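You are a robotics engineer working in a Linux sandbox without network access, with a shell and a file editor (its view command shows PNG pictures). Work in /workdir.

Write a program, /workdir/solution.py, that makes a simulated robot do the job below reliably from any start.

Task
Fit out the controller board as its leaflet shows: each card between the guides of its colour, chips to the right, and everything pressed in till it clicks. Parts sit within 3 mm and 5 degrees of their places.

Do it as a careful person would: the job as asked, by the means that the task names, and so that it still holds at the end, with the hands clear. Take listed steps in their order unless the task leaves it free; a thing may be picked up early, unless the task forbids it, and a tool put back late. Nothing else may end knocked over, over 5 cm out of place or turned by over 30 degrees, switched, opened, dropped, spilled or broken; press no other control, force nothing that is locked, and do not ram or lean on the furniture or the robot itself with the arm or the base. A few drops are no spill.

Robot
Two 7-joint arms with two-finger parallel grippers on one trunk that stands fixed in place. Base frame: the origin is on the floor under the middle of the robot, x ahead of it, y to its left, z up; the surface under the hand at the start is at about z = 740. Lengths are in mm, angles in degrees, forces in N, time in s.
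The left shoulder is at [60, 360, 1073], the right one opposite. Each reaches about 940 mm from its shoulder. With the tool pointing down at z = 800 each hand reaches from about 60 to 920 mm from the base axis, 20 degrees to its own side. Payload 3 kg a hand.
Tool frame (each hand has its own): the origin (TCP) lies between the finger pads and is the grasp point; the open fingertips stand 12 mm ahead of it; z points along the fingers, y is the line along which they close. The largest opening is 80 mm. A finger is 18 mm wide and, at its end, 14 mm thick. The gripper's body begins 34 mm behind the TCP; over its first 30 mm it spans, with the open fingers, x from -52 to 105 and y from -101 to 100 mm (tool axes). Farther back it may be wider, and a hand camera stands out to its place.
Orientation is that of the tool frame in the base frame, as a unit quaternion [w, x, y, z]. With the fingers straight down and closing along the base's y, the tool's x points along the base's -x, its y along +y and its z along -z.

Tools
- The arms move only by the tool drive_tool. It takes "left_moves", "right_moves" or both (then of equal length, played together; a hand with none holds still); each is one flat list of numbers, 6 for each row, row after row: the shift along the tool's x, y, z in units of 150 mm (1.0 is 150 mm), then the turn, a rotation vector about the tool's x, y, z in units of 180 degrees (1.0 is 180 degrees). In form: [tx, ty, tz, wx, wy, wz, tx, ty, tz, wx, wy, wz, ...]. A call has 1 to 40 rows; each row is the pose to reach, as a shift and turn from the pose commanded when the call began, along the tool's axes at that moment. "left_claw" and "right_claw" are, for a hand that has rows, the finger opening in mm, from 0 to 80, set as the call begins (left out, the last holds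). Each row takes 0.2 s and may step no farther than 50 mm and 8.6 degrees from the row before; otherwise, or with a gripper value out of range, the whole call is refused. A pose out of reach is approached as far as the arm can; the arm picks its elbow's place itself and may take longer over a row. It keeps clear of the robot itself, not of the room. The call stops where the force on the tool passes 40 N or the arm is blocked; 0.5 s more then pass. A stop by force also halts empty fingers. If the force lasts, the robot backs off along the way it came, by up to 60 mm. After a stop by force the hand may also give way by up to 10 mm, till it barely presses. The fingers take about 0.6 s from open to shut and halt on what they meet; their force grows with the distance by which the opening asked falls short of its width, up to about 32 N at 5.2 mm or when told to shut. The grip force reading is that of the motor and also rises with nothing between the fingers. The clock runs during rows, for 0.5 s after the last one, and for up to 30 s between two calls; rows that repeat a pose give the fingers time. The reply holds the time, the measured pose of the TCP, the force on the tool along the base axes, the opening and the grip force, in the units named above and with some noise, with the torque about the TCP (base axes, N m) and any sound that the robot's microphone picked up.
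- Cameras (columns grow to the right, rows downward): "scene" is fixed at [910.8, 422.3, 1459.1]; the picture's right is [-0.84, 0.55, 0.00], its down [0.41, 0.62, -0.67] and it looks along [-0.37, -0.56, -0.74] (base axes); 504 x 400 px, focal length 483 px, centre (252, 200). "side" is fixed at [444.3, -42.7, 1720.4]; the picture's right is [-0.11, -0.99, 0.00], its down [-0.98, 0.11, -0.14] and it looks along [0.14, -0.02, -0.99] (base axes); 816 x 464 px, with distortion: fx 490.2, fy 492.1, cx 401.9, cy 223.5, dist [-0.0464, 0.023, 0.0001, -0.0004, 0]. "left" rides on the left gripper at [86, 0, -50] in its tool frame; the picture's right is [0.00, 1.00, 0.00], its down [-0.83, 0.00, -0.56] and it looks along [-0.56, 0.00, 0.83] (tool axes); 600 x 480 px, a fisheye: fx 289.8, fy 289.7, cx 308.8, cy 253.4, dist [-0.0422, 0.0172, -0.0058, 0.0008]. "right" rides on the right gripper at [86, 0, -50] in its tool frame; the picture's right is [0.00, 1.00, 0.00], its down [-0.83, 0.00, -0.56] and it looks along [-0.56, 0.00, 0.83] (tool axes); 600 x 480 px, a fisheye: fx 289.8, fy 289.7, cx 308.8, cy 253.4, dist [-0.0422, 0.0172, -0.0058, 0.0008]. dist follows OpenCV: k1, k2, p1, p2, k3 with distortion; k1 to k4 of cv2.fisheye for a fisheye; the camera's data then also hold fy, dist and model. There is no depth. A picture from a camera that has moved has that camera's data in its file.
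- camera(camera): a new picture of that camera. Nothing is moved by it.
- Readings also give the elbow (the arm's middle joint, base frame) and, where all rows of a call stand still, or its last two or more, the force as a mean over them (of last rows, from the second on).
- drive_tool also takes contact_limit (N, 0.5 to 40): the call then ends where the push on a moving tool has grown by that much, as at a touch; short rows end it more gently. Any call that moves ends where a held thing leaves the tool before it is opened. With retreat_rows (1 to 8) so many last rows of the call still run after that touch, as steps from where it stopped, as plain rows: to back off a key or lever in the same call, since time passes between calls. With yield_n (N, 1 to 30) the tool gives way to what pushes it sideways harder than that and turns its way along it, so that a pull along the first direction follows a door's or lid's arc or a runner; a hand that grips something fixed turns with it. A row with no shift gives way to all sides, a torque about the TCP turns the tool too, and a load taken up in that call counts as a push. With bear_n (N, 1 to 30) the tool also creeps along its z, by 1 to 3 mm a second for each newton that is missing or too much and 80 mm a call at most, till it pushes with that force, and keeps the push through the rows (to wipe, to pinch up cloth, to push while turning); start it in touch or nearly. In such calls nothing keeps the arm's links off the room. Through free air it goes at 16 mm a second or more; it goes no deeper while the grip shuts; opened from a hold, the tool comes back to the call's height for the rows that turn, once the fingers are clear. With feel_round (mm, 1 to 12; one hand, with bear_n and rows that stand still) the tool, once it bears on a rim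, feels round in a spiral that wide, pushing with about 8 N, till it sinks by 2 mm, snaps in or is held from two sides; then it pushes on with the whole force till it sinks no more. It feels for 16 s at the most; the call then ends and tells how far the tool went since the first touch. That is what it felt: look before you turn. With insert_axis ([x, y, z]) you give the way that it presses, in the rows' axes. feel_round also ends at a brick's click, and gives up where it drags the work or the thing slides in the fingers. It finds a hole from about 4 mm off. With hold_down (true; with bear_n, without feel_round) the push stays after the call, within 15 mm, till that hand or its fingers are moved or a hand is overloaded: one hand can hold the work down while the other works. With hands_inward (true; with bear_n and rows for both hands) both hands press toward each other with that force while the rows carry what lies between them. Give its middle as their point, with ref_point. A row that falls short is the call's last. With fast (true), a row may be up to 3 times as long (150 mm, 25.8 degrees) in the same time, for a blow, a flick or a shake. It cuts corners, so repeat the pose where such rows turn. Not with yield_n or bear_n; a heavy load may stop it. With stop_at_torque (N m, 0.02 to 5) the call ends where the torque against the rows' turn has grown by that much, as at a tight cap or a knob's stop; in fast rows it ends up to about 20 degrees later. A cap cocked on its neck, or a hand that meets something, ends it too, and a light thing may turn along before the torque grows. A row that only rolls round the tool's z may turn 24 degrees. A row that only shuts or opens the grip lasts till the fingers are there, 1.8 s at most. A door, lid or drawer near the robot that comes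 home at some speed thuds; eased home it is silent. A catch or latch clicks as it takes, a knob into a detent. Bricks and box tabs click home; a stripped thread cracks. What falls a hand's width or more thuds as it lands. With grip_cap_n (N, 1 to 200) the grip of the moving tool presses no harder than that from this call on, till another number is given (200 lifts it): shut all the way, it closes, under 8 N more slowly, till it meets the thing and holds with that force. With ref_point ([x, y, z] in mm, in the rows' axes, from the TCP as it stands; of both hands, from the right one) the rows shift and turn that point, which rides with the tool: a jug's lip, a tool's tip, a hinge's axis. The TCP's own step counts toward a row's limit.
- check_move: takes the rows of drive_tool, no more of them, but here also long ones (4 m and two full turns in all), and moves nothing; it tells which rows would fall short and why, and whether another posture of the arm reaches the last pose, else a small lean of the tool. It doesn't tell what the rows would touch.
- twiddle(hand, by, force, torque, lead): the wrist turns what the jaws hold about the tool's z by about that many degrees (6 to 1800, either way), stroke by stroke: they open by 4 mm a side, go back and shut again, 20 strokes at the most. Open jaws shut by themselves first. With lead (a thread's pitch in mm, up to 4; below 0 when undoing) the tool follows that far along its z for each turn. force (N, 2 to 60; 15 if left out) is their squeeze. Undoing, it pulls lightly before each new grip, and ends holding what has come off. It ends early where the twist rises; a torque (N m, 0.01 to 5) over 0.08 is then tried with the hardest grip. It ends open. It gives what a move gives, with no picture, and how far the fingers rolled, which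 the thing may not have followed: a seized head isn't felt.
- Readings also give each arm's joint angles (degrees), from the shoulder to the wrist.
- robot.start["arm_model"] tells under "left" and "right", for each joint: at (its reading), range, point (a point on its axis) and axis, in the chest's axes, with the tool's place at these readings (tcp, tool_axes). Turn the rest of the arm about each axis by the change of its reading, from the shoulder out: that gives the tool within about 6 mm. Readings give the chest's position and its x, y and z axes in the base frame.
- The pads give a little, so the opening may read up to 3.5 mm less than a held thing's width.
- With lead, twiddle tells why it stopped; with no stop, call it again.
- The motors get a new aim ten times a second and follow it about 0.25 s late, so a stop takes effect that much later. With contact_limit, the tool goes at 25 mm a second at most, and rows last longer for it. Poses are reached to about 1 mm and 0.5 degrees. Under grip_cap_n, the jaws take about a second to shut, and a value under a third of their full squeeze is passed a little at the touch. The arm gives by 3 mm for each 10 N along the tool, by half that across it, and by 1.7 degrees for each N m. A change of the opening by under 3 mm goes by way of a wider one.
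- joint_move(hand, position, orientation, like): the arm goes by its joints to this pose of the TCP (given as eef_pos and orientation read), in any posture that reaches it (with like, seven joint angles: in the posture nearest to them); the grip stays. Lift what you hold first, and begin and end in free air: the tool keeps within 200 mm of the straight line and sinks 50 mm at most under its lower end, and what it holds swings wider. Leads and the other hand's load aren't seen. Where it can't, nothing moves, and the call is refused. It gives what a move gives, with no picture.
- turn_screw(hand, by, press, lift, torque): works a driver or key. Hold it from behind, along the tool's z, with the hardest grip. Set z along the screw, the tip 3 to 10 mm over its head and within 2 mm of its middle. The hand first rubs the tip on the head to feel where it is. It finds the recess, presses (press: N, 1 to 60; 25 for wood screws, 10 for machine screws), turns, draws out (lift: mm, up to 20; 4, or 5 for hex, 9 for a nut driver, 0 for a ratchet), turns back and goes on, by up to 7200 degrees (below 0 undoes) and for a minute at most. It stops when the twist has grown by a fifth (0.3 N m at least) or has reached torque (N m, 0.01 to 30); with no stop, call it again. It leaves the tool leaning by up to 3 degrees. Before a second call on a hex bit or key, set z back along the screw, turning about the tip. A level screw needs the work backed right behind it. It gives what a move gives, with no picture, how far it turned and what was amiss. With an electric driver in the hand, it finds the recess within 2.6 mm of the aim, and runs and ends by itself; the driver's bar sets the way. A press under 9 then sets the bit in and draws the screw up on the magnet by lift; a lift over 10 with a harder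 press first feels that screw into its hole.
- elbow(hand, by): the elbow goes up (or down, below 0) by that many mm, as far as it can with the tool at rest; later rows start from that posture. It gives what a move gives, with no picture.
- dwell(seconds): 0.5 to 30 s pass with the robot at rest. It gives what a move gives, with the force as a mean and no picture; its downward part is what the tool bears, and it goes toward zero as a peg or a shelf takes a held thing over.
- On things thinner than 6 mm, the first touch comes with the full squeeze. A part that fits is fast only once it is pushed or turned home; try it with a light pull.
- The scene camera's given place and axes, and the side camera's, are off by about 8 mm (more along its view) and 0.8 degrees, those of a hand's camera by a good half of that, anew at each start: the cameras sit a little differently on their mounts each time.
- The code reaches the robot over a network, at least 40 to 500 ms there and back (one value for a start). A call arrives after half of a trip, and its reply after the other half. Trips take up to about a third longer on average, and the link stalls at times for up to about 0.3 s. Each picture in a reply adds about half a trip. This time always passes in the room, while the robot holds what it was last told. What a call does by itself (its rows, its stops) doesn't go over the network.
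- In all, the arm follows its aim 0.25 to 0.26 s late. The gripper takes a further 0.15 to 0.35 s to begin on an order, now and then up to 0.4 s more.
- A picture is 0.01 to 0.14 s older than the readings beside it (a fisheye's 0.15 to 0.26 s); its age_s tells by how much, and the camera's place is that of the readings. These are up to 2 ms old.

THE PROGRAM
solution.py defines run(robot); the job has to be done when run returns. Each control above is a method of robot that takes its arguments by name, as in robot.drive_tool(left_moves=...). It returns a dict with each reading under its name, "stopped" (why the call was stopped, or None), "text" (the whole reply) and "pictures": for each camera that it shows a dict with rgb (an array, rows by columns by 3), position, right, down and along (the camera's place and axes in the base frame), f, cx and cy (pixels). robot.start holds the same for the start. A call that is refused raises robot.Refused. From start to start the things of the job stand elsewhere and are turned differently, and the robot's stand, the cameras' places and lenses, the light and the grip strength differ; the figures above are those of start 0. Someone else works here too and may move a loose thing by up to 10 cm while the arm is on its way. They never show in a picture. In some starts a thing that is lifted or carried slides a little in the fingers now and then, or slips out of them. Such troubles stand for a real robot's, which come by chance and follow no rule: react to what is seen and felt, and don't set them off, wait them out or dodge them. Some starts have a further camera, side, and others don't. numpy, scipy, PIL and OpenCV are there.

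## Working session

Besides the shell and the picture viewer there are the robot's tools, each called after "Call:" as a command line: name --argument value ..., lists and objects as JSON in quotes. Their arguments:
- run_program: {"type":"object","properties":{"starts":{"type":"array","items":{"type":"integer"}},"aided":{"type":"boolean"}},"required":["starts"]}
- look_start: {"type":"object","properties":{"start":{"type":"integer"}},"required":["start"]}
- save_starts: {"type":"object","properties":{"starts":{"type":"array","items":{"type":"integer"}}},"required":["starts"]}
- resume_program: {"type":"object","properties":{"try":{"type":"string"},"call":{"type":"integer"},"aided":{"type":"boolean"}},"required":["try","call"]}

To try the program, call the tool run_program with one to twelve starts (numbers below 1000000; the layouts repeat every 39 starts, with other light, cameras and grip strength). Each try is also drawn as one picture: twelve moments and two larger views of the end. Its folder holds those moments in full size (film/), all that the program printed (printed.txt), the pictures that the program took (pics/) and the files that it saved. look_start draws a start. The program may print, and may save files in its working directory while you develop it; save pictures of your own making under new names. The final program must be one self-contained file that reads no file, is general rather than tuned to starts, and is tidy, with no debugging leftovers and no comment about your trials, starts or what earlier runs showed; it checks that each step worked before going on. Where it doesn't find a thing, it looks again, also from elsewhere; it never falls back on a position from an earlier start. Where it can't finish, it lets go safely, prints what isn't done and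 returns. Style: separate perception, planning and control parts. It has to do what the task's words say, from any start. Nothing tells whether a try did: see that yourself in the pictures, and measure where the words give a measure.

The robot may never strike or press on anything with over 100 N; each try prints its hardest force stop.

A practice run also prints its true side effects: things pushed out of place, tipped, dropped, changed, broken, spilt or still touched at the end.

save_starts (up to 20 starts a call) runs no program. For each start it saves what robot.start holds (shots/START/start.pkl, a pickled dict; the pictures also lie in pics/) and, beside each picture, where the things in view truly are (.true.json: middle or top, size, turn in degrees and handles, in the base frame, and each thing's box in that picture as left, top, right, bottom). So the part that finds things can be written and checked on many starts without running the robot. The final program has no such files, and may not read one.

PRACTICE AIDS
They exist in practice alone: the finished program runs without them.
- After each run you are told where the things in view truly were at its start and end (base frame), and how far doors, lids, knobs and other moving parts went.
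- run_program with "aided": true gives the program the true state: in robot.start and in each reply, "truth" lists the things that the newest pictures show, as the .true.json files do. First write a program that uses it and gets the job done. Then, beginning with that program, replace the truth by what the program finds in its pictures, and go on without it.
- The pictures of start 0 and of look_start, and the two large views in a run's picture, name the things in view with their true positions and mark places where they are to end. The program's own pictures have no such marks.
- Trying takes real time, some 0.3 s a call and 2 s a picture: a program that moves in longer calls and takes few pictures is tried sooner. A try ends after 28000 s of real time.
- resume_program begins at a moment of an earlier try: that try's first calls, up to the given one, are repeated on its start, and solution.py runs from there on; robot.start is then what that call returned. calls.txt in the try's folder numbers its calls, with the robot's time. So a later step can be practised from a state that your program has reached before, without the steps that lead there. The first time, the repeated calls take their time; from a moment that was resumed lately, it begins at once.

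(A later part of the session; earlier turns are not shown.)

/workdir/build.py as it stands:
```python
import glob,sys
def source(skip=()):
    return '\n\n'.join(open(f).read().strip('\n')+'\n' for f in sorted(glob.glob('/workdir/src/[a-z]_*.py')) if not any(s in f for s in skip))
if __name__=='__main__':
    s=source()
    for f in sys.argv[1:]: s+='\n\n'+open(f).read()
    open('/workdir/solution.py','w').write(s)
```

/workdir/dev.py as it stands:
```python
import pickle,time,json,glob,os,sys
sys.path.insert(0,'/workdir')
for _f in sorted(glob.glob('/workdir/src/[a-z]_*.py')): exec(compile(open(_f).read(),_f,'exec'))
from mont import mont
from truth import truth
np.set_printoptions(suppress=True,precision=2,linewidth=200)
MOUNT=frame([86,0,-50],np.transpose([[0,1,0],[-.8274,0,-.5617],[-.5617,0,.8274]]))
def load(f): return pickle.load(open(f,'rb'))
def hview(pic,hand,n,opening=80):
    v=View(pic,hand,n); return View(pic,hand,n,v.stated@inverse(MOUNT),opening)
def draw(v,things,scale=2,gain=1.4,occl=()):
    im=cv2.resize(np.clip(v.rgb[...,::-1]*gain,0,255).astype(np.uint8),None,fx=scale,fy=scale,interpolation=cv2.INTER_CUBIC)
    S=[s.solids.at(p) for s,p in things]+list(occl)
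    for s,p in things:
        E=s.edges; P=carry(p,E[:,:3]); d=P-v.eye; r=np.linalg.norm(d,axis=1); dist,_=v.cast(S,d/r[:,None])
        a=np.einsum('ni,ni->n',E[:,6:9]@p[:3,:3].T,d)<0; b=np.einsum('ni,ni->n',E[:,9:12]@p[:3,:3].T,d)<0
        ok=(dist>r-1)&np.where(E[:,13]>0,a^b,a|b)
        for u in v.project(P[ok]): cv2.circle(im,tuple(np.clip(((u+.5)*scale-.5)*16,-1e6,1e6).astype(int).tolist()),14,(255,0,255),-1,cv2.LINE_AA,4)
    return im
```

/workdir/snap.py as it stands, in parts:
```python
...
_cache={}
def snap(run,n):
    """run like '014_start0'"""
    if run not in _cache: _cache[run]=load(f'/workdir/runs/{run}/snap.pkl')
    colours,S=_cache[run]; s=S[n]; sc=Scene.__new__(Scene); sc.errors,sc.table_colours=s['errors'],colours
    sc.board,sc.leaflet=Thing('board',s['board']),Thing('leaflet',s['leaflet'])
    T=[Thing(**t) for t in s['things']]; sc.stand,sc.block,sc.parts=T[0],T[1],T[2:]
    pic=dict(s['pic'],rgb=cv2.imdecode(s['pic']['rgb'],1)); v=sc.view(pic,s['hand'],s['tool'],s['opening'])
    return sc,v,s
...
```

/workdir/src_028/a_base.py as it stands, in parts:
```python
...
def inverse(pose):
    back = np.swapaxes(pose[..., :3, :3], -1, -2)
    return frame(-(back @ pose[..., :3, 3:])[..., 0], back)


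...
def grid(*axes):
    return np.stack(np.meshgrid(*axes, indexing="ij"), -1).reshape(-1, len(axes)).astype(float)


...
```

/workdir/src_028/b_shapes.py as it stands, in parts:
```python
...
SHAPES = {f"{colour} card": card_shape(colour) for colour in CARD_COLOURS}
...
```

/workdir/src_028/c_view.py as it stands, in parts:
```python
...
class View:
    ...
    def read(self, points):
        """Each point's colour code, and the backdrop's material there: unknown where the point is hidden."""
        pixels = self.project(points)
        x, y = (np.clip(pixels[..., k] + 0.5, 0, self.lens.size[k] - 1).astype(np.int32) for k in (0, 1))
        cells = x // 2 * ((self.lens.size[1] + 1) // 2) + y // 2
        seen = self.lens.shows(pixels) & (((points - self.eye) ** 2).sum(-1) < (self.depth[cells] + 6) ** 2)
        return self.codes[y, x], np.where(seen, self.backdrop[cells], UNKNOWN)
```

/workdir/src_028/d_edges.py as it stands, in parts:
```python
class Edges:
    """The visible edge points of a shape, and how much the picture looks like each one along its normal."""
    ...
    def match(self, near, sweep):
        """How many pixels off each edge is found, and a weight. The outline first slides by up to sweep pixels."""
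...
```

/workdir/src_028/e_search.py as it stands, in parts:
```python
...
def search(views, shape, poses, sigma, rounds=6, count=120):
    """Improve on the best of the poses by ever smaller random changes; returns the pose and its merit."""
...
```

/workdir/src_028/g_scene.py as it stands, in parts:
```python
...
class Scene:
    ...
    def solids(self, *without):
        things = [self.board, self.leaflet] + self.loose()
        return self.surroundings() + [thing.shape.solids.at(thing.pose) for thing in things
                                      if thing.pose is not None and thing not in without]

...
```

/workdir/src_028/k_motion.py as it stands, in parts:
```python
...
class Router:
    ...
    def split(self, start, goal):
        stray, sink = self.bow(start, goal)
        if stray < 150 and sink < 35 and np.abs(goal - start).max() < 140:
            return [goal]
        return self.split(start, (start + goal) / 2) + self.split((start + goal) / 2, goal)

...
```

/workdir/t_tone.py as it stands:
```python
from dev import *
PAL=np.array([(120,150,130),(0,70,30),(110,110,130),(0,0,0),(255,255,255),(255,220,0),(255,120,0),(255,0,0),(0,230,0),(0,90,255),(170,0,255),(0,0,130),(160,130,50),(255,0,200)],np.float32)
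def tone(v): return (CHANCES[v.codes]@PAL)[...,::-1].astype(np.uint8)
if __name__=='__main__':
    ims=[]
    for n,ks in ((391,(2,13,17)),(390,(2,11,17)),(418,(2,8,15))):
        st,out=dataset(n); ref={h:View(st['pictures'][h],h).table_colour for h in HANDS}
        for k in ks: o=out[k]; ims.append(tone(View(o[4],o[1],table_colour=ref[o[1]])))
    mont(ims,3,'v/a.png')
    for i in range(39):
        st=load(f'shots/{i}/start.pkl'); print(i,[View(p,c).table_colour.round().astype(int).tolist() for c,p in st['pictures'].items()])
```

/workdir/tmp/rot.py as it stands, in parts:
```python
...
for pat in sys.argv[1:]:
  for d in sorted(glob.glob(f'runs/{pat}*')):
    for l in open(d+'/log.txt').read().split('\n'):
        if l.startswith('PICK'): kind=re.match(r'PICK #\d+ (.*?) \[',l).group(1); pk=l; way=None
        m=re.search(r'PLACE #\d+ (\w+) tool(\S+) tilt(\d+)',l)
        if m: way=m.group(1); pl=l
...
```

```bash
cd /workdir; cat > tmp/slides.py <<'EOF'
import sys,glob,re,numpy as np,collections
n=0
for d in sorted(glob.glob('runs/0*/log.txt')):
    prev=None; seen=set()
    for l in open(d).read().split('\n'):
        if l.startswith('PICK'): kind=re.match(r'PICK #\d+ (.*?) \[',l).group(1); pk=l; prev=None; n+=1
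        m=re.search(r'TRUE (\S+) tilt (\d+) vs (\d+)',l)
        if m:
            v=np.array(eval(m.group(1))); e=abs(int(m.group(2))-int(m.group(3)))
            step=np.linalg.norm(v-(prev if prev is not None else 0))
            if 2.2<step<15 and int(m.group(3))<10: print(d[5:17],kind[:12].ljust(12),pk.split()[-4],pk.split()[-2],l.strip()[4:], 'first' if prev is None else 'later')
            prev=v
print(n)
EOF
python tmp/slides.py | awk '!s[$0]++' | grep -v '^00\|^01[0-7]' | sort -k2,3 | cut -c1-120
```

```text
1351
021_start526 blue card    w13 tilt15 TRUE [-2.3,-1.2,-1.1] tilt 20 vs 0 first
021_start526 blue card    w44 tilt45 TRUE [-1.3,-0.1,3.4] tilt 1 vs 3 first
022_start541 blue card    w13 tilt3 TRUE [-0.1,-0.6,7.7] tilt 2 vs 0 first
023_start547 blue card    w44 tilt39 TRUE [2.3,0.,2.3] tilt 5 vs 3 first
035_start628 blue card    w13 tilt3 TRUE [-0.1,0.4,2.7] tilt 1 vs 0 first
023_start567 capacitor    w30 tilt45 TRUE [2.8,0.4,-0.9] tilt 0 vs 0 later
035_start629 capacitor    w30 tilt44 TRUE [3.9,0.4,-2.8] tilt 1 vs 0 later
018_start479 fuse         w29 tilt30 TRUE [0.,-0.3,0.1] tilt 4 vs 0 later
018_start479 fuse         w29 tilt30 TRUE [1.,-0.3,2.4] tilt 4 vs 0 first
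022_start536 fuse         w29 tilt30 TRUE [-2.8,0.3,0.6] tilt 2 vs 0 first
022_start536 fuse         w29 tilt30 TRUE [-3.8,0.3,7.5] tilt 5 vs 0 later
022_start536 fuse         w29 tilt30 TRUE [-6.,0.5,4.] tilt 5 vs 0 later
022_start539 fuse         w29 tilt30 TRUE [-2.2,0.1,0.9] tilt 2 vs 0 first
022_start541 fuse         w29 tilt30 TRUE [-0.9,-0.5,-0.5] tilt 4 vs 0 later
022_start541 fuse         w29 tilt30 TRUE [1.1,0.5,3.2] tilt 4 vs 0 first
023_start574 fuse         w29 tilt30 TRUE [-2.3,-0.2,8.2] tilt 5 vs 0 first
023_start574 fuse         w29 tilt30 TRUE [-4.2,-0.4,4.1] tilt 5 vs 0 later
030_start604 fuse         w29 tilt30 TRUE [-2.9,0.1,1.] tilt 2 vs 0 later
030_start604 fuse         w29 tilt50 TRUE [-1.5,-0.4,2.6] tilt 3 vs 0 first
030_start604 fuse         w29 tilt50 TRUE [1.8,-0.,-0.4] tilt 3 vs 0 later
030_start607 fuse         w29 tilt50 TRUE [3.3,-0.1,2.6] tilt 1 vs 0 first
030_start613 fuse         w29 tilt4 TRUE [0.4,0.4,-10.2] tilt 179 vs 0 first
030_start620 fuse         w29 tilt30 TRUE [-3.7,-0.3,2.7] tilt 2 vs 0 later
030_start620 fuse         w29 tilt30 TRUE [1.1,0.,2.6] tilt 5 vs 0 first
035_start624 fuse         w29 tilt50 TRUE [2.3,-0.2,2.1] tilt 1 vs 0 later
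035_start627 fuse         w29 tilt30 TRUE [-2.3,-0.1,0.3] tilt 2 vs 0 later
035_start628 fuse         w29 tilt50 TRUE [2.4,-0.1,-0.4] tilt 0 vs 0 later
018_start482 fuse         w9 tilt40 TRUE [-2.4,-0.4,2.1] tilt 4 vs 0 first
023_start563 fuse         w9 tilt40 TRUE [-1.4,0.5,1.8] tilt 3 vs 0 first
035_start631 fuse         w9 tilt35 TRUE [-1.7,-0.1,3.8] tilt 2 vs 0 first
035_start636 fuse         w9 tilt40 TRUE [-3.3,0.3,2.5] tilt 4 vs 0 first
020_start470 green card   w44 tilt30 TRUE [2.2,0.5,1.7] tilt 4 vs 0 first
023_start549 green card   w13 tilt3 TRUE [-1.2,-1.1,8.9] tilt 1 vs 0 first
029_start539 green card   w13 tilt6 TRUE [-1.2,0.5,6.5] tilt 2 vs 0 first
035_start627 green card   w13 tilt3 TRUE [-0.2,0.4,3.] tilt 0 vs 0 first
023_start554 green plug   w14 tilt15 TRUE [-0.9,0.1,4.3] tilt 1 vs 0 first
030_start606 green plug   w14 tilt35 TRUE [1.8,-0.4,1.4] tilt 5 vs 0 first
030_start615 green plug   w14 tilt15 TRUE [0.9,-0.1,2.9] tilt 0 vs 0 first
021_start535 memory cell  w17 tilt45 TRUE [3.2,0.3,-1.9] tilt 3 vs 0 later
023_start545 memory cell  w17 tilt5 TRUE [1.9,0.1,12.4] tilt 1 vs 0 first
018_start484 orange plug  w21 tilt5 TRUE [0.8,0.2,2.6] tilt 0 vs 0 first
030_start606 orange plug  w21 tilt30 TRUE [-1.7,-0.1,2.] tilt 1 vs 0 first
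035_start631 orange plug  w21 tilt5 TRUE [0.2,0.3,3.1] tilt 1 vs 0 first
018_start479 red card     w13 tilt3 TRUE [-1.1,-0.1,6.1] tilt 2 vs 0 first
023_start549 red card     w13 tilt3 TRUE [0.,-0.,12.9] tilt 1 vs 0 first
021_start535 relay        w21 tilt10 TRUE [-0.8,-0.2,4.2] tilt 1 vs 0 first
022_start539 relay        w28 tilt5 TRUE [-0.4,0.5,2.4] tilt 1 vs 0 first
030_start604 relay        w28 tilt10 TRUE [0.8,-0.2,2.9] tilt 0 vs 0 first
035_start631 relay        w28 tilt5 TRUE [0.7,0.1,5.8] tilt 0 vs 0 first
021_start529 white card   w13 tilt11 TRUE [1.5,1.1,5.1] tilt 1 vs 0 first
035_start624 white card   w13 tilt3 TRUE [0.3,-0.,3.] tilt 0 vs 0 first
035_start629 white card   w13 tilt3 TRUE [-1.,-0.2,4.9] tilt 1 vs 0 first
018_start471 yellow card  w13 tilt3 TRUE [-0.9,0.4,2.7] tilt 1 vs 0 first
018_start474 yellow card  w13 tilt3 TRUE [-1.,-0.2,3.5] tilt 1 vs 0 first
022_start536 yellow card  w13 tilt3 TRUE [-1.5,0.7,6.1] tilt 1 vs 0 first
023_start545 yellow card  w13 tilt20 TRUE [1.4,0.4,2.8] tilt 1 vs 0 first
023_start554 yellow card  w13 tilt15 TRUE [0.4,0.2,6.] tilt 1 vs 0 first
023_start559 yellow card  w13 tilt6 TRUE [-0.1,0.4,5.9] tilt 1 vs 0 first
```

```bash
cd /workdir; cat snap.py; cat src/g_scene.py
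```

```text
from data import *
_cache={}
def snap(run,n):
    """run like '014_start0'"""
    if run not in _cache: _cache[run]=load(f'/workdir/runs/{run}/snap.pkl')
    colours,S=_cache[run]; s=S[n]; sc=Scene.__new__(Scene); sc.errors,sc.table_colours=s['errors'],colours
    sc.board,sc.leaflet=Thing('board',s['board']),Thing('leaflet',s['leaflet'])
    T=[Thing(**t) for t in s['things']]; sc.stand,sc.block,sc.parts=T[0],T[1],T[2:]
    pic=dict(s['pic'],rgb=cv2.imdecode(s['pic']['rgb'],1)); v=sc.view(pic,s['hand'],s['tool'],s['opening'])
    return sc,v,s
def overlay(v,things,box=None,scale=1.0,occl=(),gain=1.0):
    x0,y0,x1,y1=box or (0,0,600,480)
    im=cv2.resize(np.clip(v.rgb[y0:y1,x0:x1,::-1]*130*gain,0,255).astype(np.uint8),None,fx=scale,fy=scale,interpolation=cv2.INTER_CUBIC)
    for (s,p,col) in things:
        E=s.edges; P=carry(p,E[:,:3]); d=P-v.eye; r=np.linalg.norm(d,axis=1); dist,_=v.cast([s.solids.at(p)]+list(occl),d/r[:,None])
        a=np.einsum('ni,ni->n',E[:,6:9]@p[:3,:3].T,d)<0; b=np.einsum('ni,ni->n',E[:,9:12]@p[:3,:3].T,d)<0
        for q in v.project(P[(dist>r-1)&np.where(E[:,13]>0,a^b,a|b)]): cv2.circle(im,tuple(np.clip(((q-[x0,y0]+.5)*scale-.5)*16,-1e6,1e6).astype(int).tolist()),15,col,-1,cv2.LINE_AA,4)
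    return im
MAG,YEL,CYA=(255,0,255),(0,255,255),(255,255,0)
if __name__=='__main__':
    ims=[]; lab=[]
    for a in sys.argv[1:]:
        run,ns=a.split(':')
        for n in map(int,ns.split(',')):
            sc,v,s=snap(run,n); lab.append(n)
            if s['kind']:
                sh=SHAPES[s['kind']]; g=None
                th=[(sh,s['tool']@inverse(s['grip']),MAG)]+([(sh,s['tool']@inverse(g),MAG)] if g is not None else [])
                ims.append(overlay(v,th,(160,120,460,480),1.0))
            else: ims.append(overlay(v,[(t.shape,t.pose,MAG) for t in sc.loose() if t.pose is not None],occl=sc.solids()))
    mont(ims,4 if ims[0].shape[1]<400 else 2,'v/a.png',labels=lab)
@dataclass(eq=False)
class Thing:
    """A thing and what is known of it. Its pose is None while it is lost or in a hand."""
    kind: str
    pose: np.ndarray = None
    last_seen: np.ndarray = None
    held: bool = False
    step: int = None
    seated: bool = False

    @property
    def shape(self):
        return SHAPES[self.kind]

    @property
    def place(self):
        return carry(self.pose, self.shape.body)

    def lose(self, place=None):
        self.last_seen = self.place if place is None else place
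        self.pose, self.held, self.step, self.seated = None, False, None, False


class Scene:
    """All that the robot knows of the bench."""

    def __init__(self, start):
        self.errors = np.zeros((2, 6))
        self.first_views = [View(picture, name, read_pose(start, name) if name in HANDS else None, 80)
                            for name, picture in start["pictures"].items()]
        self.table_colours = {view.camera: view.table_colour for view in self.first_views}
        self.board, self.leaflet, self.block, self.stand = map(Thing, ("board", "leaflet", "block", "stand"))
        self.parts = [Thing(kind) for kind, _ in STEPS]

    def view(self, picture, hand, tool, opening):
        view = View(picture, hand, tool, opening, self.table_colours[hand])
        view.pose = nudged(view.stated, self.errors[HANDS.index(hand)])
        return view

    def loose(self):
        """The things that may move, those that are easiest to tell apart first."""
        return [self.stand, self.block] + sorted(self.parts, key=lambda part: part.kind == "relay")

    def lost(self):
        return [thing for thing in self.loose() if thing.pose is None and not thing.held]

    def socket(self, step):
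        return self.board.pose @ STEPS[step][1]

    def slots(self, kind):
        """The stand or block that can hold such a part upright, and the part's poses in its slots."""
        if "card" in kind and self.stand.pose is not None:
            chips_right = yawed((0, 0, 0), 0 if self.stand.pose[1, 1] > 0 else 180)
            return self.stand, [frame((0, y, SLOT_FLOOR)) @ chips_right @ CARD_LEAN for y in STAND_SLOTS]
        if kind == "fuse" and self.block.pose is not None:
            return self.block, [frame((0, y, SLOT_FLOOR)) for y in BLOCK_SLOTS]
        return None, []

    def holder_of(self, kind, pose):
        """The stand or block in whose slot such a part stands, or None."""
        holder = self.slots(kind)[0]
        upright = holder and pose[2, 2] > 0.9 and abs(pose[2, 1]) < 0.2
        return holder if upright and holder.shape.solids.at(holder.pose).contains(pose[:3, 3]) else None

    def on_board(self, part):
        return (np.abs(carry(inverse(self.board.pose), part.place)) < self.board.shape.half)[:2].all()

    def surroundings(self):
        """The walls of the corner that the bench stands in, and the next workplace on the left."""
        if self.board.pose is None:
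            return [box("unknown", (400, 2000), (0, 300), (1050, 0)).at(frame(TABLE * EZ))]
        solids = [box("unknown", (2000, 400), (0, 1300), (0, -745)), box("unknown", (400, 2000), (0, 1300), (520, 0)),
                  box("unknown", (800, 400), (0, 60), (0, 660)), box("unknown", (800, 2000), (0, 0.2), (-840, 0)),
                  box("unknown", (200, 600), (0, 297), (100, 620)).at(frame(90 * EX) @ LEAFLET_LEAN)]
        if self.leaflet.pose is None:
            solids.append(box("unknown", (2, 700), (0, 297)).at(frame(90 * EX) @ LEAFLET_LEAN))
        return [group.at(frame(self.board.pose[:3, 3])) for group in solids]

    def solids(self, *without):
        things = [self.board, self.leaflet] + self.loose()
        return self.surroundings() + [thing.shape.solids.at(thing.pose) for thing in things
                                      if thing.pose is not None and thing not in without]

    def guess_board(self, views):
        for view in views:
            view.paint([], anew=True)
        poses = frame(grid(np.arange(500, 1000, 25), np.arange(-300, 300, 25), [TABLE]))
        self.board.pose = search(views, SHAPES["board's rim"], poses, np.array([15, 15, 0, 0, 0, 2]))[0]

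    def measure_board(self, views):
        """Calibrate the hands' cameras on the board, and place it and its leaflet; tells whether that worked."""
        for reach in (16, 4):
            self.errors, quality = calibrate(views, self.board.pose, reach)
            for view in views:
                view.paint([], anew=True)
            pose = search(views, SHAPES["board's rim"], self.board.pose[None], np.array([8, 8, 0, 0, 0, 2]))[0]
            self.board.pose = refine(views, self.board.shape, pose, [], 5 * ON_TABLE, stages=((4, 4), (3, 0), (2, 0)))
        for view in views:
            view.paint([self.board.shape.solids.at(self.board.pose)])
        poses = self.board.pose @ frame(grid(np.arange(85, 160, 8), np.arange(-150, 200, 20), [0]))
        self.leaflet.pose = search(views, SHAPES["leaflet's foot"], poses, np.array([4, 12, 0, 0, 0, 1.5]))[0]
        gain = agreement(views, self.board.shape, self.board.pose, self.surroundings())[0]
        return quality > 0.4 and gain > 0.3

    def seek(self, views, nearby=False):
        """Find the lost things in the views, all over the bench or only near where they were."""
        self.confirm(views)
        for view in views:
            view.paint(self.solids(), anew=True)
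        found = []
        for thing in self.lost():
            corners = self.board.pose[:2, 3] + [(-440, -540), (270, 440)]
            if nearby and thing.last_seen is not None:
                corners = np.clip(thing.last_seen[:2] + [[-170], [170]], *corners)
            thing.pose = self.find_in_slots(views, thing)
            if thing.pose is None:
                thing.pose = self.find(views, thing, *corners)
            if thing.pose is not None:
                found.append(thing)
                for view in views:
                    view.paint([thing.shape.solids.at(thing.pose)])
        for thing in found:
            self.measure(nearest_views(views, thing.place + 15 * EZ) or views, thing)
            self.note_socket(thing)

    def confirm(self, views):
        """Measure again what the views show well, and lose what is no longer there."""
        for thing in self.loose():
            if thing.pose is None or thing.seated:
                continue
            close = [view for view in views if np.linalg.norm(thing.place - view.eye) < 340]
            gain, area = agreement(close, thing.shape, thing.pose, self.solids(thing))
            if area > thing.shape.shadow:
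                self.measure(close, thing) if gain > 0.15 else thing.lose()

    def find_in_slots(self, views, thing):
        """The pose of a part that stands in a slot, straight or askew, or None."""
        holder, slots = self.slots(thing.kind)
        if not slots:
            return None
        views, others, shape = nearest_views(views, holder.place + 80 * EZ), self.solids(), thing.shape
        slots = holder.pose @ np.array(slots)
        support = votes(views, shape.colour, carry(slots, shape.body + grid((-8, 0, 8), (-3, 3), [4]))) if views else 0
        if np.max(support) < 0.2:
            return None
        pose = search(views, shape, slots[None, support.mean(1).argmax()], np.array([2, 2, 0, 0, 0, 0]), rounds=3)[0]
        straight = refine(views, shape, pose, others, 2 * IN_SLOT)
        askew = polish(views, shape, search(views, shape, pose[None], np.array([4, 4, 4, 8, 8, 3]))[0], others)
        pose, gain, _ = best_of(views, shape, [straight, askew], others, (1.3, askew[2, 2] < 0.99))
        return pose if gain > (0.25 if holder is self.stand else 0.6) else None

    def find(self, views, thing, low, high):
        """The best fit at the places whose colour suggests the thing, or None."""
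        layers = [(TABLE + 4, TABLE + 38), (TABLE + 38, TABLE + 66), (TABLE + 70, TABLE + 95)]
        others, best, most = self.solids(), None, 0.1
        for bottom, top in layers:
            for place in candidates(views, thing.shape, (*low, bottom), (*high, top)):
                pose, gain, area = fit_at(views, thing.shape, place, others)
                worth = gain ** 2 * area / thing.shape.shadow
                if gain > 0.3 and worth > most and not join(others).contains(carry(pose, thing.shape.body)):
                    best, most = pose, worth
                    if gain > 0.45 and worth > 0.8:
                        return best
        return best

    def measure(self, views, thing):
        """Refine a thing's pose now that its neighbours are known; a card may turn out to face the other way."""
        shape, others, sigma = thing.shape, self.solids(thing), 2 * freedom(thing.shape, thing.pose)
        poses = [thing.pose, thing.pose @ yawed((0, 0, 0), 180)][:1 + ("card" in thing.kind)]
        poses = [refine(views, shape, pose, others, sigma, stages=((4, 3), (2, 0), (2, 0))) for pose in poses]
        thing.pose = best_of(views, shape, poses, others, [1.03, 1][:len(poses)])[0]

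    def note_socket(self, thing):
        """Mark a part that stands in a socket of its kind."""
        for step, (kind, _) in enumerate(STEPS):
            offs = difference(self.socket(step), thing.pose @ thing.shape.spins)
            within = np.abs(offs) < [3, 3, min(thing.shape.entry - 1, 20), 8, 8, 10]
            if kind == thing.kind and within.all(1).any():
                thing.step = step

    def review(self, view, target=None):
        """Refine the target, and lose what the view doesn't show in its place; tells whether all is there.

        A holder may have moved together with the parts in its slots, so these are lost together.
        """
        gone = []
        for thing in self.loose():
            if thing.pose is None or thing.seated or np.linalg.norm(thing.place - view.eye) > 330:
                continue
            pose, gain, area = thing.pose, *agreement([view], thing.shape, thing.pose, self.solids(thing))
            if thing is target and area > 40:
                pose, gain = self.track(view, thing)
            in_full = view.lens.shows(view.project(carry(pose, thing.shape.corners))).all()
            if (gain < -0.05 and area > 40) if thing is target else (gain < -0.1 and area > 150 and in_full):
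                gone.append(thing)
            thing.pose = pose
        holders = {thing: self.holder_of(thing.kind, thing.pose) for thing in self.loose() if thing.pose is not None}
        doubtful = gone + [holders[thing] for thing in gone]
        for thing, holder in holders.items():
            if thing in doubtful or (holder and holder in doubtful):
                thing.lose()
        return not gone

    def track(self, view, thing):
        """A thing's pose in one view, and its gain, which is -1 if it has clearly moved."""
        shape, others, sigma = thing.shape, self.solids(thing), freedom(thing.shape, thing.pose)
        view.paint(others, anew=True)
        moved = search([view], shape, thing.pose[None], np.array([5, 5, 0, 0, 0, 6 * (shape.turns < 3)]))[0]
        poses = [refine([view], shape, pose, others, sigma, stages=((3, 3), (2, 0), (2, 0)))
                 for pose in (thing.pose, moved)]
        pose, gain, _ = best_of([view], shape, poses, others, (1.1, 1))
        return pose, gain if np.linalg.norm(carry(pose, shape.body) - thing.place) < 5 else -1

    def slide(self, view, shape, tool, grip, first_down):
        """How far a held part has slid sideways of the plumb line, along the tool's axes.

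        It slides with gravity, as that pulled when the part was taken or as it pulls now.
        """
        edges, down = Edges(view, shape, tool @ inverse(grip), self.solids(), 28), -tool[2, :3]
        if not edges.enough:
            return np.zeros(3)
        amounts, rates = grid(*[np.arange(0, 8.5, 0.35)] * 2), edges.rates(tool).T
        slides = amounts @ [first_down, down] * [1, 0, 1]
        play = grid((-0.4, 0, 0.4), (-0.5, 0, 0.5), (-0.4, 0, 0.4), [0], (-1.5, 0, 1.5), [0]) @ rates
        support = np.max([edges.support(slides @ rates[:3] + offsets) for offsets in play], 0)
        best = slides[(support - 0.15 * amounts.sum(1) - 0.5 * (amounts > 0).sum(1)).argmax()]
        return (best - best @ down * down) * [1, 0, 1]

    def rules_out(self, view, shape, pose):
        """Whether the view clearly shows that a held part is not in this pose."""
        gain, area = agreement([view], shape, pose, self.solids())
        return gain < -0.2 and area > 150

    def heights(self, views):
        """How far each part in a socket stands above its place; NaN where the views show that it isn't there."""
        heights = {}
        for part in [part for part in self.parts if part.step is not None]:
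            shape, others, socket = part.shape, self.solids(part), self.socket(part.step)
            poses = [refine(views, shape, shifted(socket, rise * EZ), others, 0.3 * IN_SLOT + [0, 0, 3, 0, 0, 0])
                     for rise in (0, 7)]
            pose, gain, _ = best_of(views, shape, poses, others, (1.02, 1))
            heights[part] = np.nan if gain < -0.1 else pose[2, 3] - socket[2, 3]
        return heights
```

```bash
cd /workdir; python build.py; head -20 data.py; cat > tmp/plumb.py <<'EOF'
import sys; sys.path.insert(0,'/workdir')
from snap import *
import snap as SN, glob, re
def plumb(sc, view, shape, tool, grip):
    edges, down = Edges(view, shape, tool @ inverse(grip), sc.solids(), 28), -tool[2, :3]
    if not edges.enough: return np.nan
    amounts, rates = grid(*[np.arange(0, 8.5, 0.35)] * 2), edges.rates(tool).T
    slides = amounts @ [down, down] * [1, 0, 1]
    play = grid((-0.4, 0, 0.4), (-0.5, 0, 0.5), (-0.4, 0, 0.4), [0], (-1.5, 0, 1.5), [0]) @ rates
    support = np.max([edges.support(slides @ rates[:3] + offsets) for offsets in play], 0)
    best = slides[(support - 0.15 * amounts.sum(1) - 0.5 * (amounts > 0).sum(1)).argmax()]
    return best @ down
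for pat in sys.argv[1:]:
  for d in sorted(glob.glob(f'runs/{pat}*')):
    way=None; SN._cache.clear()
    try: L=open(d+'/log.txt').read().split('\n')
    except: continue
    for l in L:
        if l.startswith('PICK'): kind=re.match(r'PICK #\d+ (.*?) \[',l).group(1); pk=l; way=None
        m=re.search(r'PLACE #\d+ (\w+) tool(\S+) tilt(\d+)',l)
        if m: way=m.group(1); pl=l
        m=re.search(r'v(\d+) TRUE (\S+) tilt (\d+) vs (\d+)',l)
        if m and way=='home' and 'card' not in kind:
            way=None
            sc,v,s=snap(d[5:],int(m.group(1))); sh=SHAPES[s['kind']]; down=-s['tool'][2,:3]
            true=np.array(eval(m.group(2)))
            print(d[5:],m.group(1),kind.replace(' ','_'),pk.split()[-4],pl.split()[-2],'%.1f'%(true@down),'%.1f'%plumb(sc,v,sh,s['tool'],s['grip']),m.group(3), '%.1f'%np.hypot(*s['grip'][:2,3]),flush=True)
EOF
timeout 560 python tmp/plumb.py 018_start482 022 023 030 035 > tmp/plumb.txt; wc -l tmp/plumb.txt; awk '$6>1.6||$7>1.3||$8>=3' tmp/plumb.txt
```

```text
from dev import *
def dataset(n):
    f=glob.glob(f'/workdir/runs/*_start{n}/data.pkl')[-1]
    st,out=load(f)
    for o in out: o[4]['rgb']=cv2.imdecode(o[4]['rgb'],1)
    return st,out
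def alltruth(st,out):
    T={}
    for t in st['truth']+[t for o in out for t in (o[5] or [])]: T.setdefault((t['name'],tuple(np.round(np.array(t['centre'])/4))),t)
    return list(T.values())
KIND={'relay':'relay','blade fuse':'fuse','green loop plug':'green plug','orange loop plug':'orange plug','capacitor':'capacitor','memory cell':'memory cell','card stand':'stand','parts block':'block'}
KIND.update({f'{c} circuit card':f'{c} card' for c in CARD_COLOURS})
def truth_things(T):
    out=[]
    for t in T:
        k=KIND.get(t['name']); c=np.array(t['centre']); yaw=t['yaw']
        if k is None: continue
        s=SHAPES[k]
        if 'card' in k:
            P=yawed(c,yaw+90)@frame((0,0,0),turn([3 if k!='white card' else 3,0,0]))@frame((0,0 if k=='white card' else 1.6,-42))
342 tmp/plumb.txt
018_start482 61 fuse w9 tilt40 3.2 0.0 4 5.0
022_start530 27 relay w28 tilt10 0.9 1.4 0 0.1
022_start532 51 green_plug w14 tilt15 0.2 5.2 1 1.5
022_start536 61 green_plug w14 tilt15 0.4 4.2 0 1.6
022_start538 48 green_plug w14 tilt15 -0.1 3.8 1 0.9
022_start539 25 relay w28 tilt5 2.4 1.7 1 0.0
022_start539 43 fuse w9 tilt45 1.7 0.0 2 5.2
022_start540 46 fuse w9 tilt40 -0.1 2.1 0 6.5
022_start541 27 relay w28 tilt5 95.3 0.0 0 0.4
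023_start544 76 green_plug w14 tilt15 -0.2 2.4 1 1.1
023_start545 91 memory_cell w17 tilt5 12.5 0.0 1 0.2
023_start547 52 memory_cell w17 tilt60 -0.1 4.2 0 10.6
023_start547 77 green_plug w14 tilt15 0.1 2.4 0 1.3
023_start549 70 orange_plug w21 tilt5 16.6 0.0 2 2.0
023_start549 78 green_plug w14 tilt15 0.5 6.3 1 1.0
023_start554 94 green_plug w14 tilt15 4.4 5.9 1 1.7
023_start563 55 fuse w9 tilt40 0.0 2.4 0 6.5
023_start563 67 fuse w9 tilt40 2.3 0.0 3 6.5
023_start563 71 green_plug w14 tilt5 -0.2 5.9 0 2.2
023_start567 65 fuse w9 tilt40 1.3 0.0 3 6.5
023_start567 106 green_plug w14 tilt30 0.4 3.5 1 5.5
023_start568 66 memory_cell w17 tilt5 112.0 0.0 120 0.0
023_start574 41 memory_cell w17 tilt10 21.3 0.0 2 0.4
023_start574 48 capacitor w30 tilt60 95.2 0.0 1 8.4
023_start574 109 green_plug w33 tilt60 0.1 6.3 0 8.9
030_start593 61 green_plug w14 tilt15 -0.1 1.7 0 1.6
030_start595 54 green_plug w14 tilt15 -0.2 3.5 0 1.2
030_start598 27 relay w28 tilt10 -0.0 1.7 0 1.1
030_start602 51 green_plug w14 tilt15 -0.2 8.4 0 0.9
030_start604 27 relay w28 tilt10 3.0 2.8 0 1.6
030_start606 97 green_plug w14 tilt35 2.2 1.0 5 4.4
030_start607 47 fuse w9 tilt40 -0.7 1.7 1 5.4
030_start612 97 green_plug w14 tilt15 0.3 7.0 0 1.5
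030_start615 25 relay w28 tilt10 0.3 1.7 0 0.1
030_start615 54 green_plug w14 tilt15 3.0 1.7 0 1.2
030_start623 51 green_plug w14 tilt15 0.1 2.4 0 1.5
035_start624 49 green_plug w14 tilt15 -0.0 2.4 0 1.3
035_start625 54 green_plug w14 tilt5 -0.3 8.4 0 2.3
035_start627 39 fuse w9 tilt40 0.1 4.9 0 5.7
035_start627 50 green_plug w14 tilt15 1.2 2.4 0 2.4
035_start631 35 relay w28 tilt5 5.8 5.2 0 1.2
035_start631 53 fuse w9 tilt35 4.1 4.9 2 7.6
035_start631 55 orange_plug w21 tilt5 3.1 1.7 1 1.6
035_start635 27 relay w28 tilt35 0.4 2.8 1 3.0
035_start635 49 green_plug w14 tilt15 0.7 3.5 0 2.0
035_start636 49 fuse w9 tilt40 4.0 4.9 4 5.9
035_start636 59 orange_plug w14 tilt0 2.0 1.4 0 0.3
035_start640 36 fuse w9 tilt50 0.0 2.1 0 6.9
035_start640 45 green_plug w14 tilt15 -0.7 1.7 0 1.4
```

```bash
cd /workdir; cat t_plan.py | head -50; cat N13; cat par.sh; cat src/k_motion.py | sed -n '95,268p'
```

```text
from data import *
from fake import Fake
for n in map(int,sys.argv[1:]):
    sc,V,tags,TT=restore(n)
    for t,p in zip(sc.loose(),load(f'tmp/p{n}.pkl')): t.pose=p
    R=Fake(n%39); J=Job(R); J.scene=sc; t0=time.time(); early=J.shut_in(); print(n,sc.board.pose[:2,3].round(),early,round(time.time()-t0,1))
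    out=[]
    for step,loosely in [(s,True) for s in early]+[(s,False) for s in range(13)]:
        kind=STEPS[step][0]; socket=sc.socket(step); t0=time.time(); txt=kind.split()[0]+':'
        for k in range(6):
            part=J.part_in(step)
            if part and (loosely or part.seated): break
            if part:
                p=Planner(J.arms,sc.solids(part),part.shape).press(socket); txt+=' press'+(p[0][0]+'%d'%np.degrees(np.arccos(min(1,-p[1][2,2]))) if p else 'NONE'); part.seated=True; part.pose=socket; continue
            try: part,tr=J.next_transfer(kind,socket_stops(SHAPES[kind],socket)[loosely:])
            except Setback as e: txt+=' FAIL'; break
            if not tr.stop:
                txt+=' ROUGH'; part.pose=part.shape.resting(part.shape.rests[0],J.spots(Terrain(sc.solids()))[0],0); continue
            tl=lambda P: round(np.degrees(np.arccos(min(1,-P[2,2]))))
            w=width_at(part.shape,tr.grip)
            txt+=f" {'' if part.kind==kind else '('+part.kind+')'}{tr.hand[0]}{w:.0f}+{tr.opening-w:.0f}/{tl(part.pose@tr.grip)}>{tr.stop.way}{tl(tr.target@tr.grip)}+{tr.release-w:.0f} z{tr.grip[2,3]-part.shape.body[2]-part.shape.half[2]:.0f} c{tr.cost:.1f}"
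            part.pose=tr.target
            if tr.stop.final: part.step=step; part.seated=tr.stop.way=='home'
        out.append(txt+f' [{time.time()-t0:.0f}s]')
    print('  '+' | '.join(out),flush=True)
432 433 434 436 437 440 441 444 450 451 455 456
#!/bin/bash
# par.sh script args... : split args over two processes
export OMP_NUM_THREADS=1 OPENBLAS_NUM_THREADS=1; s=$1; shift; a=("$@"); h=$(( (${#a[@]}+1)/2 ))
python $s "${a[@]:0:$h}" > tmp/o1 2>&1 & python $s "${a[@]:$h}" > tmp/o2 2>&1; wait; cat tmp/o1 tmp/o2

    def __init__(self, groups):
        height = np.full(self.SIZE, TABLE, np.float32)
        solids = join(groups)
        for pose, half, is_round in zip(solids.pose, solids.half, solids.round):
            if half.min() > 0.3:
                self.stamp(height, pose, np.maximum(half, 3), is_round)
        self.height, self.levels = height, {}
        for margin in range(1, MARGINS[0] + 1):
            shape = cv2.MORPH_RECT if margin % 5 in (2, 4) else cv2.MORPH_CROSS
            height = cv2.dilate(height, cv2.getStructuringElement(shape, (3, 3)))
            if margin in MARGINS:
                self.levels[margin] = height.ravel()

    def stamp(self, height, pose, half, is_round):
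        extent = np.abs(pose[:3, :3]) @ half
        low, high = (np.clip(np.rint(pose[:2, 3] + side * (extent[:2] + 1)) - self.CORNER, 0, self.SIZE).astype(int)
                     for side in (-1, 1))
        patch, top = height[low[0]:high[0], low[1]:high[1]], pose[2, 3] + extent[2]
        if patch.size > 1e5 and pose[2, 2] > 0.999:
            np.maximum(patch, top, out=patch)
        elif patch.size:
            above = grid(np.arange(low[0], high[0]), np.arange(low[1], high[1]), [top + 1]) + [*self.CORNER, 0]
            drop = pierce(carry(inverse(pose), above), -pose[2, :3], half, is_round)
            np.maximum(patch, (top + 1 - drop).reshape(patch.shape), out=patch)

    def cells(self, points):
        x, y = (np.clip(points[..., k] + (0.5 - self.CORNER[k]).item(), 0, self.SIZE[k] - 1).astype(np.int32)
                for k in (0, 1))
        return x * self.SIZE[1].item() + y

    def room(self, points, skim=False):
        """For each set of points, the index of the widest margin that it keeps.

        Points that skim may come close to what is right under them.
        """
        cells, heights = self.cells(points).ravel(), points[..., 2].ravel()
        tight = np.flatnonzero(heights < self.levels[MARGINS[0]][cells] + MARGINS[0])
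        rank = np.zeros(len(points), int)
        for margin in MARGINS:
            tight = tight[heights[tight] < self.levels[margin][cells[tight]] + (0.7 if skim else margin)]
            rank[np.unique(tight // points.shape[1])] += 1
        return rank

    def room_at(self, poses, points, skim=False):
        """The same for points that are carried to each of the poses."""
        poses, points = poses.astype(np.float32), points.astype(np.float32)
        return np.concatenate([self.room(carry(poses[k:k + 400], points), skim) for k in range(0, len(poses) + 1, 400)])

    def free_spots(self, low, high, count=3):
        """Places between two corners with much bare table around them."""
        room = cv2.distanceTransform((self.height < TABLE + 1).astype(np.uint8), cv2.DIST_L2, 5)
        places = grid(np.arange(low[0], high[0], 10), np.arange(low[1], high[1], 10))
        room = np.minimum(room.ravel()[self.cells(places)], 125)
        score = np.where(room > 40, room - 0.1 * np.linalg.norm(places - places.mean(0), axis=1), -np.inf)
        spots = []
        while len(spots) < count and score.max() > -np.inf:
            spots.append(places[score.argmax()])
            score[np.linalg.norm(places - spots[-1], axis=1) < 150] = -np.inf
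        return spots


def hand_skin():
    """Points on the shut fingers, and on the rest of the hand with some room to spare."""
    fingers, rest = hand_solids(0.02)
    tips = np.unique(fingers.lattice(6, skin=True)[0].round(2), axis=0)
    fine, coarse = (rest.lattice(step, inset=-1.5, skin=True)[0] for step in (8, 16))
    return tips, np.vstack([fine[fine[:, 2] > -53], coarse[coarse[:, 2] <= -53]])


FINGER_SKIN, HAND_SKIN = hand_skin()


def finger_skin(opening):
    return FINGER_SKIN + np.outer(np.sign(FINGER_SKIN[:, 1]), EY * opening / 2)


class Router:
    """Postures and joint paths of one arm that keep clear of the terrain."""

    def __init__(self, arm, terrain, opening=0.0, load=np.zeros((0, 3))):
        self.arm, self.terrain = arm, terrain
        self.skin = np.vstack([finger_skin(opening), load, HAND_SKIN])

    def postures(self, poses, rise=0):
        """Joint angles for each pose, from which the tool can also rise, and what they cost."""
        joints, costs = np.zeros((len(poses), 7)), np.full(len(poses), np.inf)
        for swivel, penalty in ((0, 0), (-30, 0.3), (30, 0.5), (-60, 0.8), (-90, 1.2)):
            rows = np.flatnonzero((costs > penalty + 0.5) & (self.arm.stretch(poses) < 717))
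            if not len(rows):
                break
            low, reached = self.arm.solve(poses[rows], self.arm.seeds(poses[rows], swivel))
            high, risen = self.arm.solve(shifted(poses[rows], rise * EZ), low)
            free = self.terrain.room(np.hstack([self.arm.bulk(low), self.arm.bulk(high)])) == 0
            bent = np.clip(1.5 - np.abs(low[:, 5]) / 15, 0, 2) + np.clip(np.abs(low[:, 4]) / 40 - 1.5, 0, 2)
            slack = np.minimum([low, high] - self.arm.low, self.arm.high - [low, high]).min((0, 2))
            cost = penalty + bent + np.clip(1.5 - slack / 4, 0, 2)
            cost[~(reached & risen & free & (np.abs(high - low).max(1) < 45))] = np.inf
            better = cost < costs[rows]
            joints[rows[better]], costs[rows[better]] = low[better], cost[better]
        return joints, costs

    def follow(self, joints, pose):
        """The posture at a pose near the given one, or None."""
        found, reached = self.arm.solve(pose[None], joints[None])
        return found[0] if reached[0] else None

    def pose(self, joints):
        return self.arm.forward(joints)[0]

    def rise(self, poses):
        """How far the hand and its load have to rise to be over all that may stand on the table."""
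        return SAFE_HEIGHT - poses[..., 2, 3] - (poses[..., 2, :3] @ self.skin.T).min(-1)

    def approach(self, pose):
        """From how high above a pose the hand has to move with care."""
        rises = np.arange(10, 101, 5)
        return rises[self.terrain.room_at(shifted(pose, np.outer(rises, EZ)), self.skin).clip(1).argmin()]

    def room(self, path):
        return np.maximum(self.terrain.room_at(self.pose(path), self.skin), self.terrain.room(self.arm.bulk(path)))

    def is_free(self, start, goal):
        path = np.linspace(start, goal, int(np.abs(goal - start).max() / 1.5) + 3)
        rank, rise = self.room(path), self.rise(self.pose(path))
        return rank.max() <= max(1, rank[0], rank[-1]) and rank[1:-1].max() < len(MARGINS) \
            and rise.max() <= max(12, rise[0] + 1, rise[-1] + 1)

    def bow(self, start, goal):
        """How far the tool strays from the straight line, and how far it sinks under its lower end."""
        places = self.pose(np.linspace(start, goal, 9))[:, :3, 3]
        stray = np.linalg.norm(np.cross(places - places[0], unit(places[-1] - places[0])), axis=1).max()
        return stray, places[[0, -1], 2].min() - places[:, 2].min()

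    def straight(self, start, pose, tolerance):
        """Postures along a straight line to the pose, or None."""
        goal = self.follow(start, pose)
        if goal is None or self.bow(start, goal)[0] <= tolerance:
            return None if goal is None else [goal]
        here = self.pose(start)
        first = self.straight(start, nudged(here, difference(here, pose) / 2), tolerance)
        second = first and self.straight(first[-1], pose, tolerance)
        return second and first + second

    def split(self, start, goal):
        stray, sink = self.bow(start, goal)
        if stray < 150 and sink < 35 and np.abs(goal - start).max() < 140:
            return [goal]
        return self.split(start, (start + goal) / 2) + self.split((start + goal) / 2, goal)

    def route(self, start, goal):
        """Postures that lead from start to goal, over higher ground where need be, or None."""
        def raised(joints, rise):
            higher = self.follow(joints, shifted(self.pose(joints), rise * EZ)) if rise else None
            return [] if higher is None else [higher]

        middle = (start + goal) / 2
        tucked = np.array([middle[0], -15, 0, 120, 0, 70, middle[6]])
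        rises = sorted(itertools.product((0, 50, 110, 190), repeat=2), key=lambda pair: sum(pair) + 60 * all(pair))
        for via, (first, last) in itertools.product(([], [tucked]), rises):
            stops = [start] + raised(start, first) + via + raised(goal, last) + [goal]
            if all(self.is_free(a, b) for a, b in zip(stops, stops[1:])):
                return [joints for a, b in zip(stops, stops[1:]) for joints in self.split(a, b)]
        return None


def viewpoints(mount, target, distance, yaw, pitch):
    """Poses of the tool that aim its camera at the target, from the one asked for to easier ones."""
    poses = []
    for farther, lean, share in ((0, 0, 1), (25, 0, 1), (0, 15, 1), (30, 15, 1), (30, 25, 1), (30, 25, 0.7),
                                 (70, 30, 0.5)):
        rotation = turn(-lean * EY) @ turn(share * yaw * EZ) @ turn(pitch * EY) @ DOWN
        poses.append(frame(target - rotation @ (mount[:3, 3] + (distance + farther) * mount[:3, 2]), rotation))
    return np.array(poses)
```

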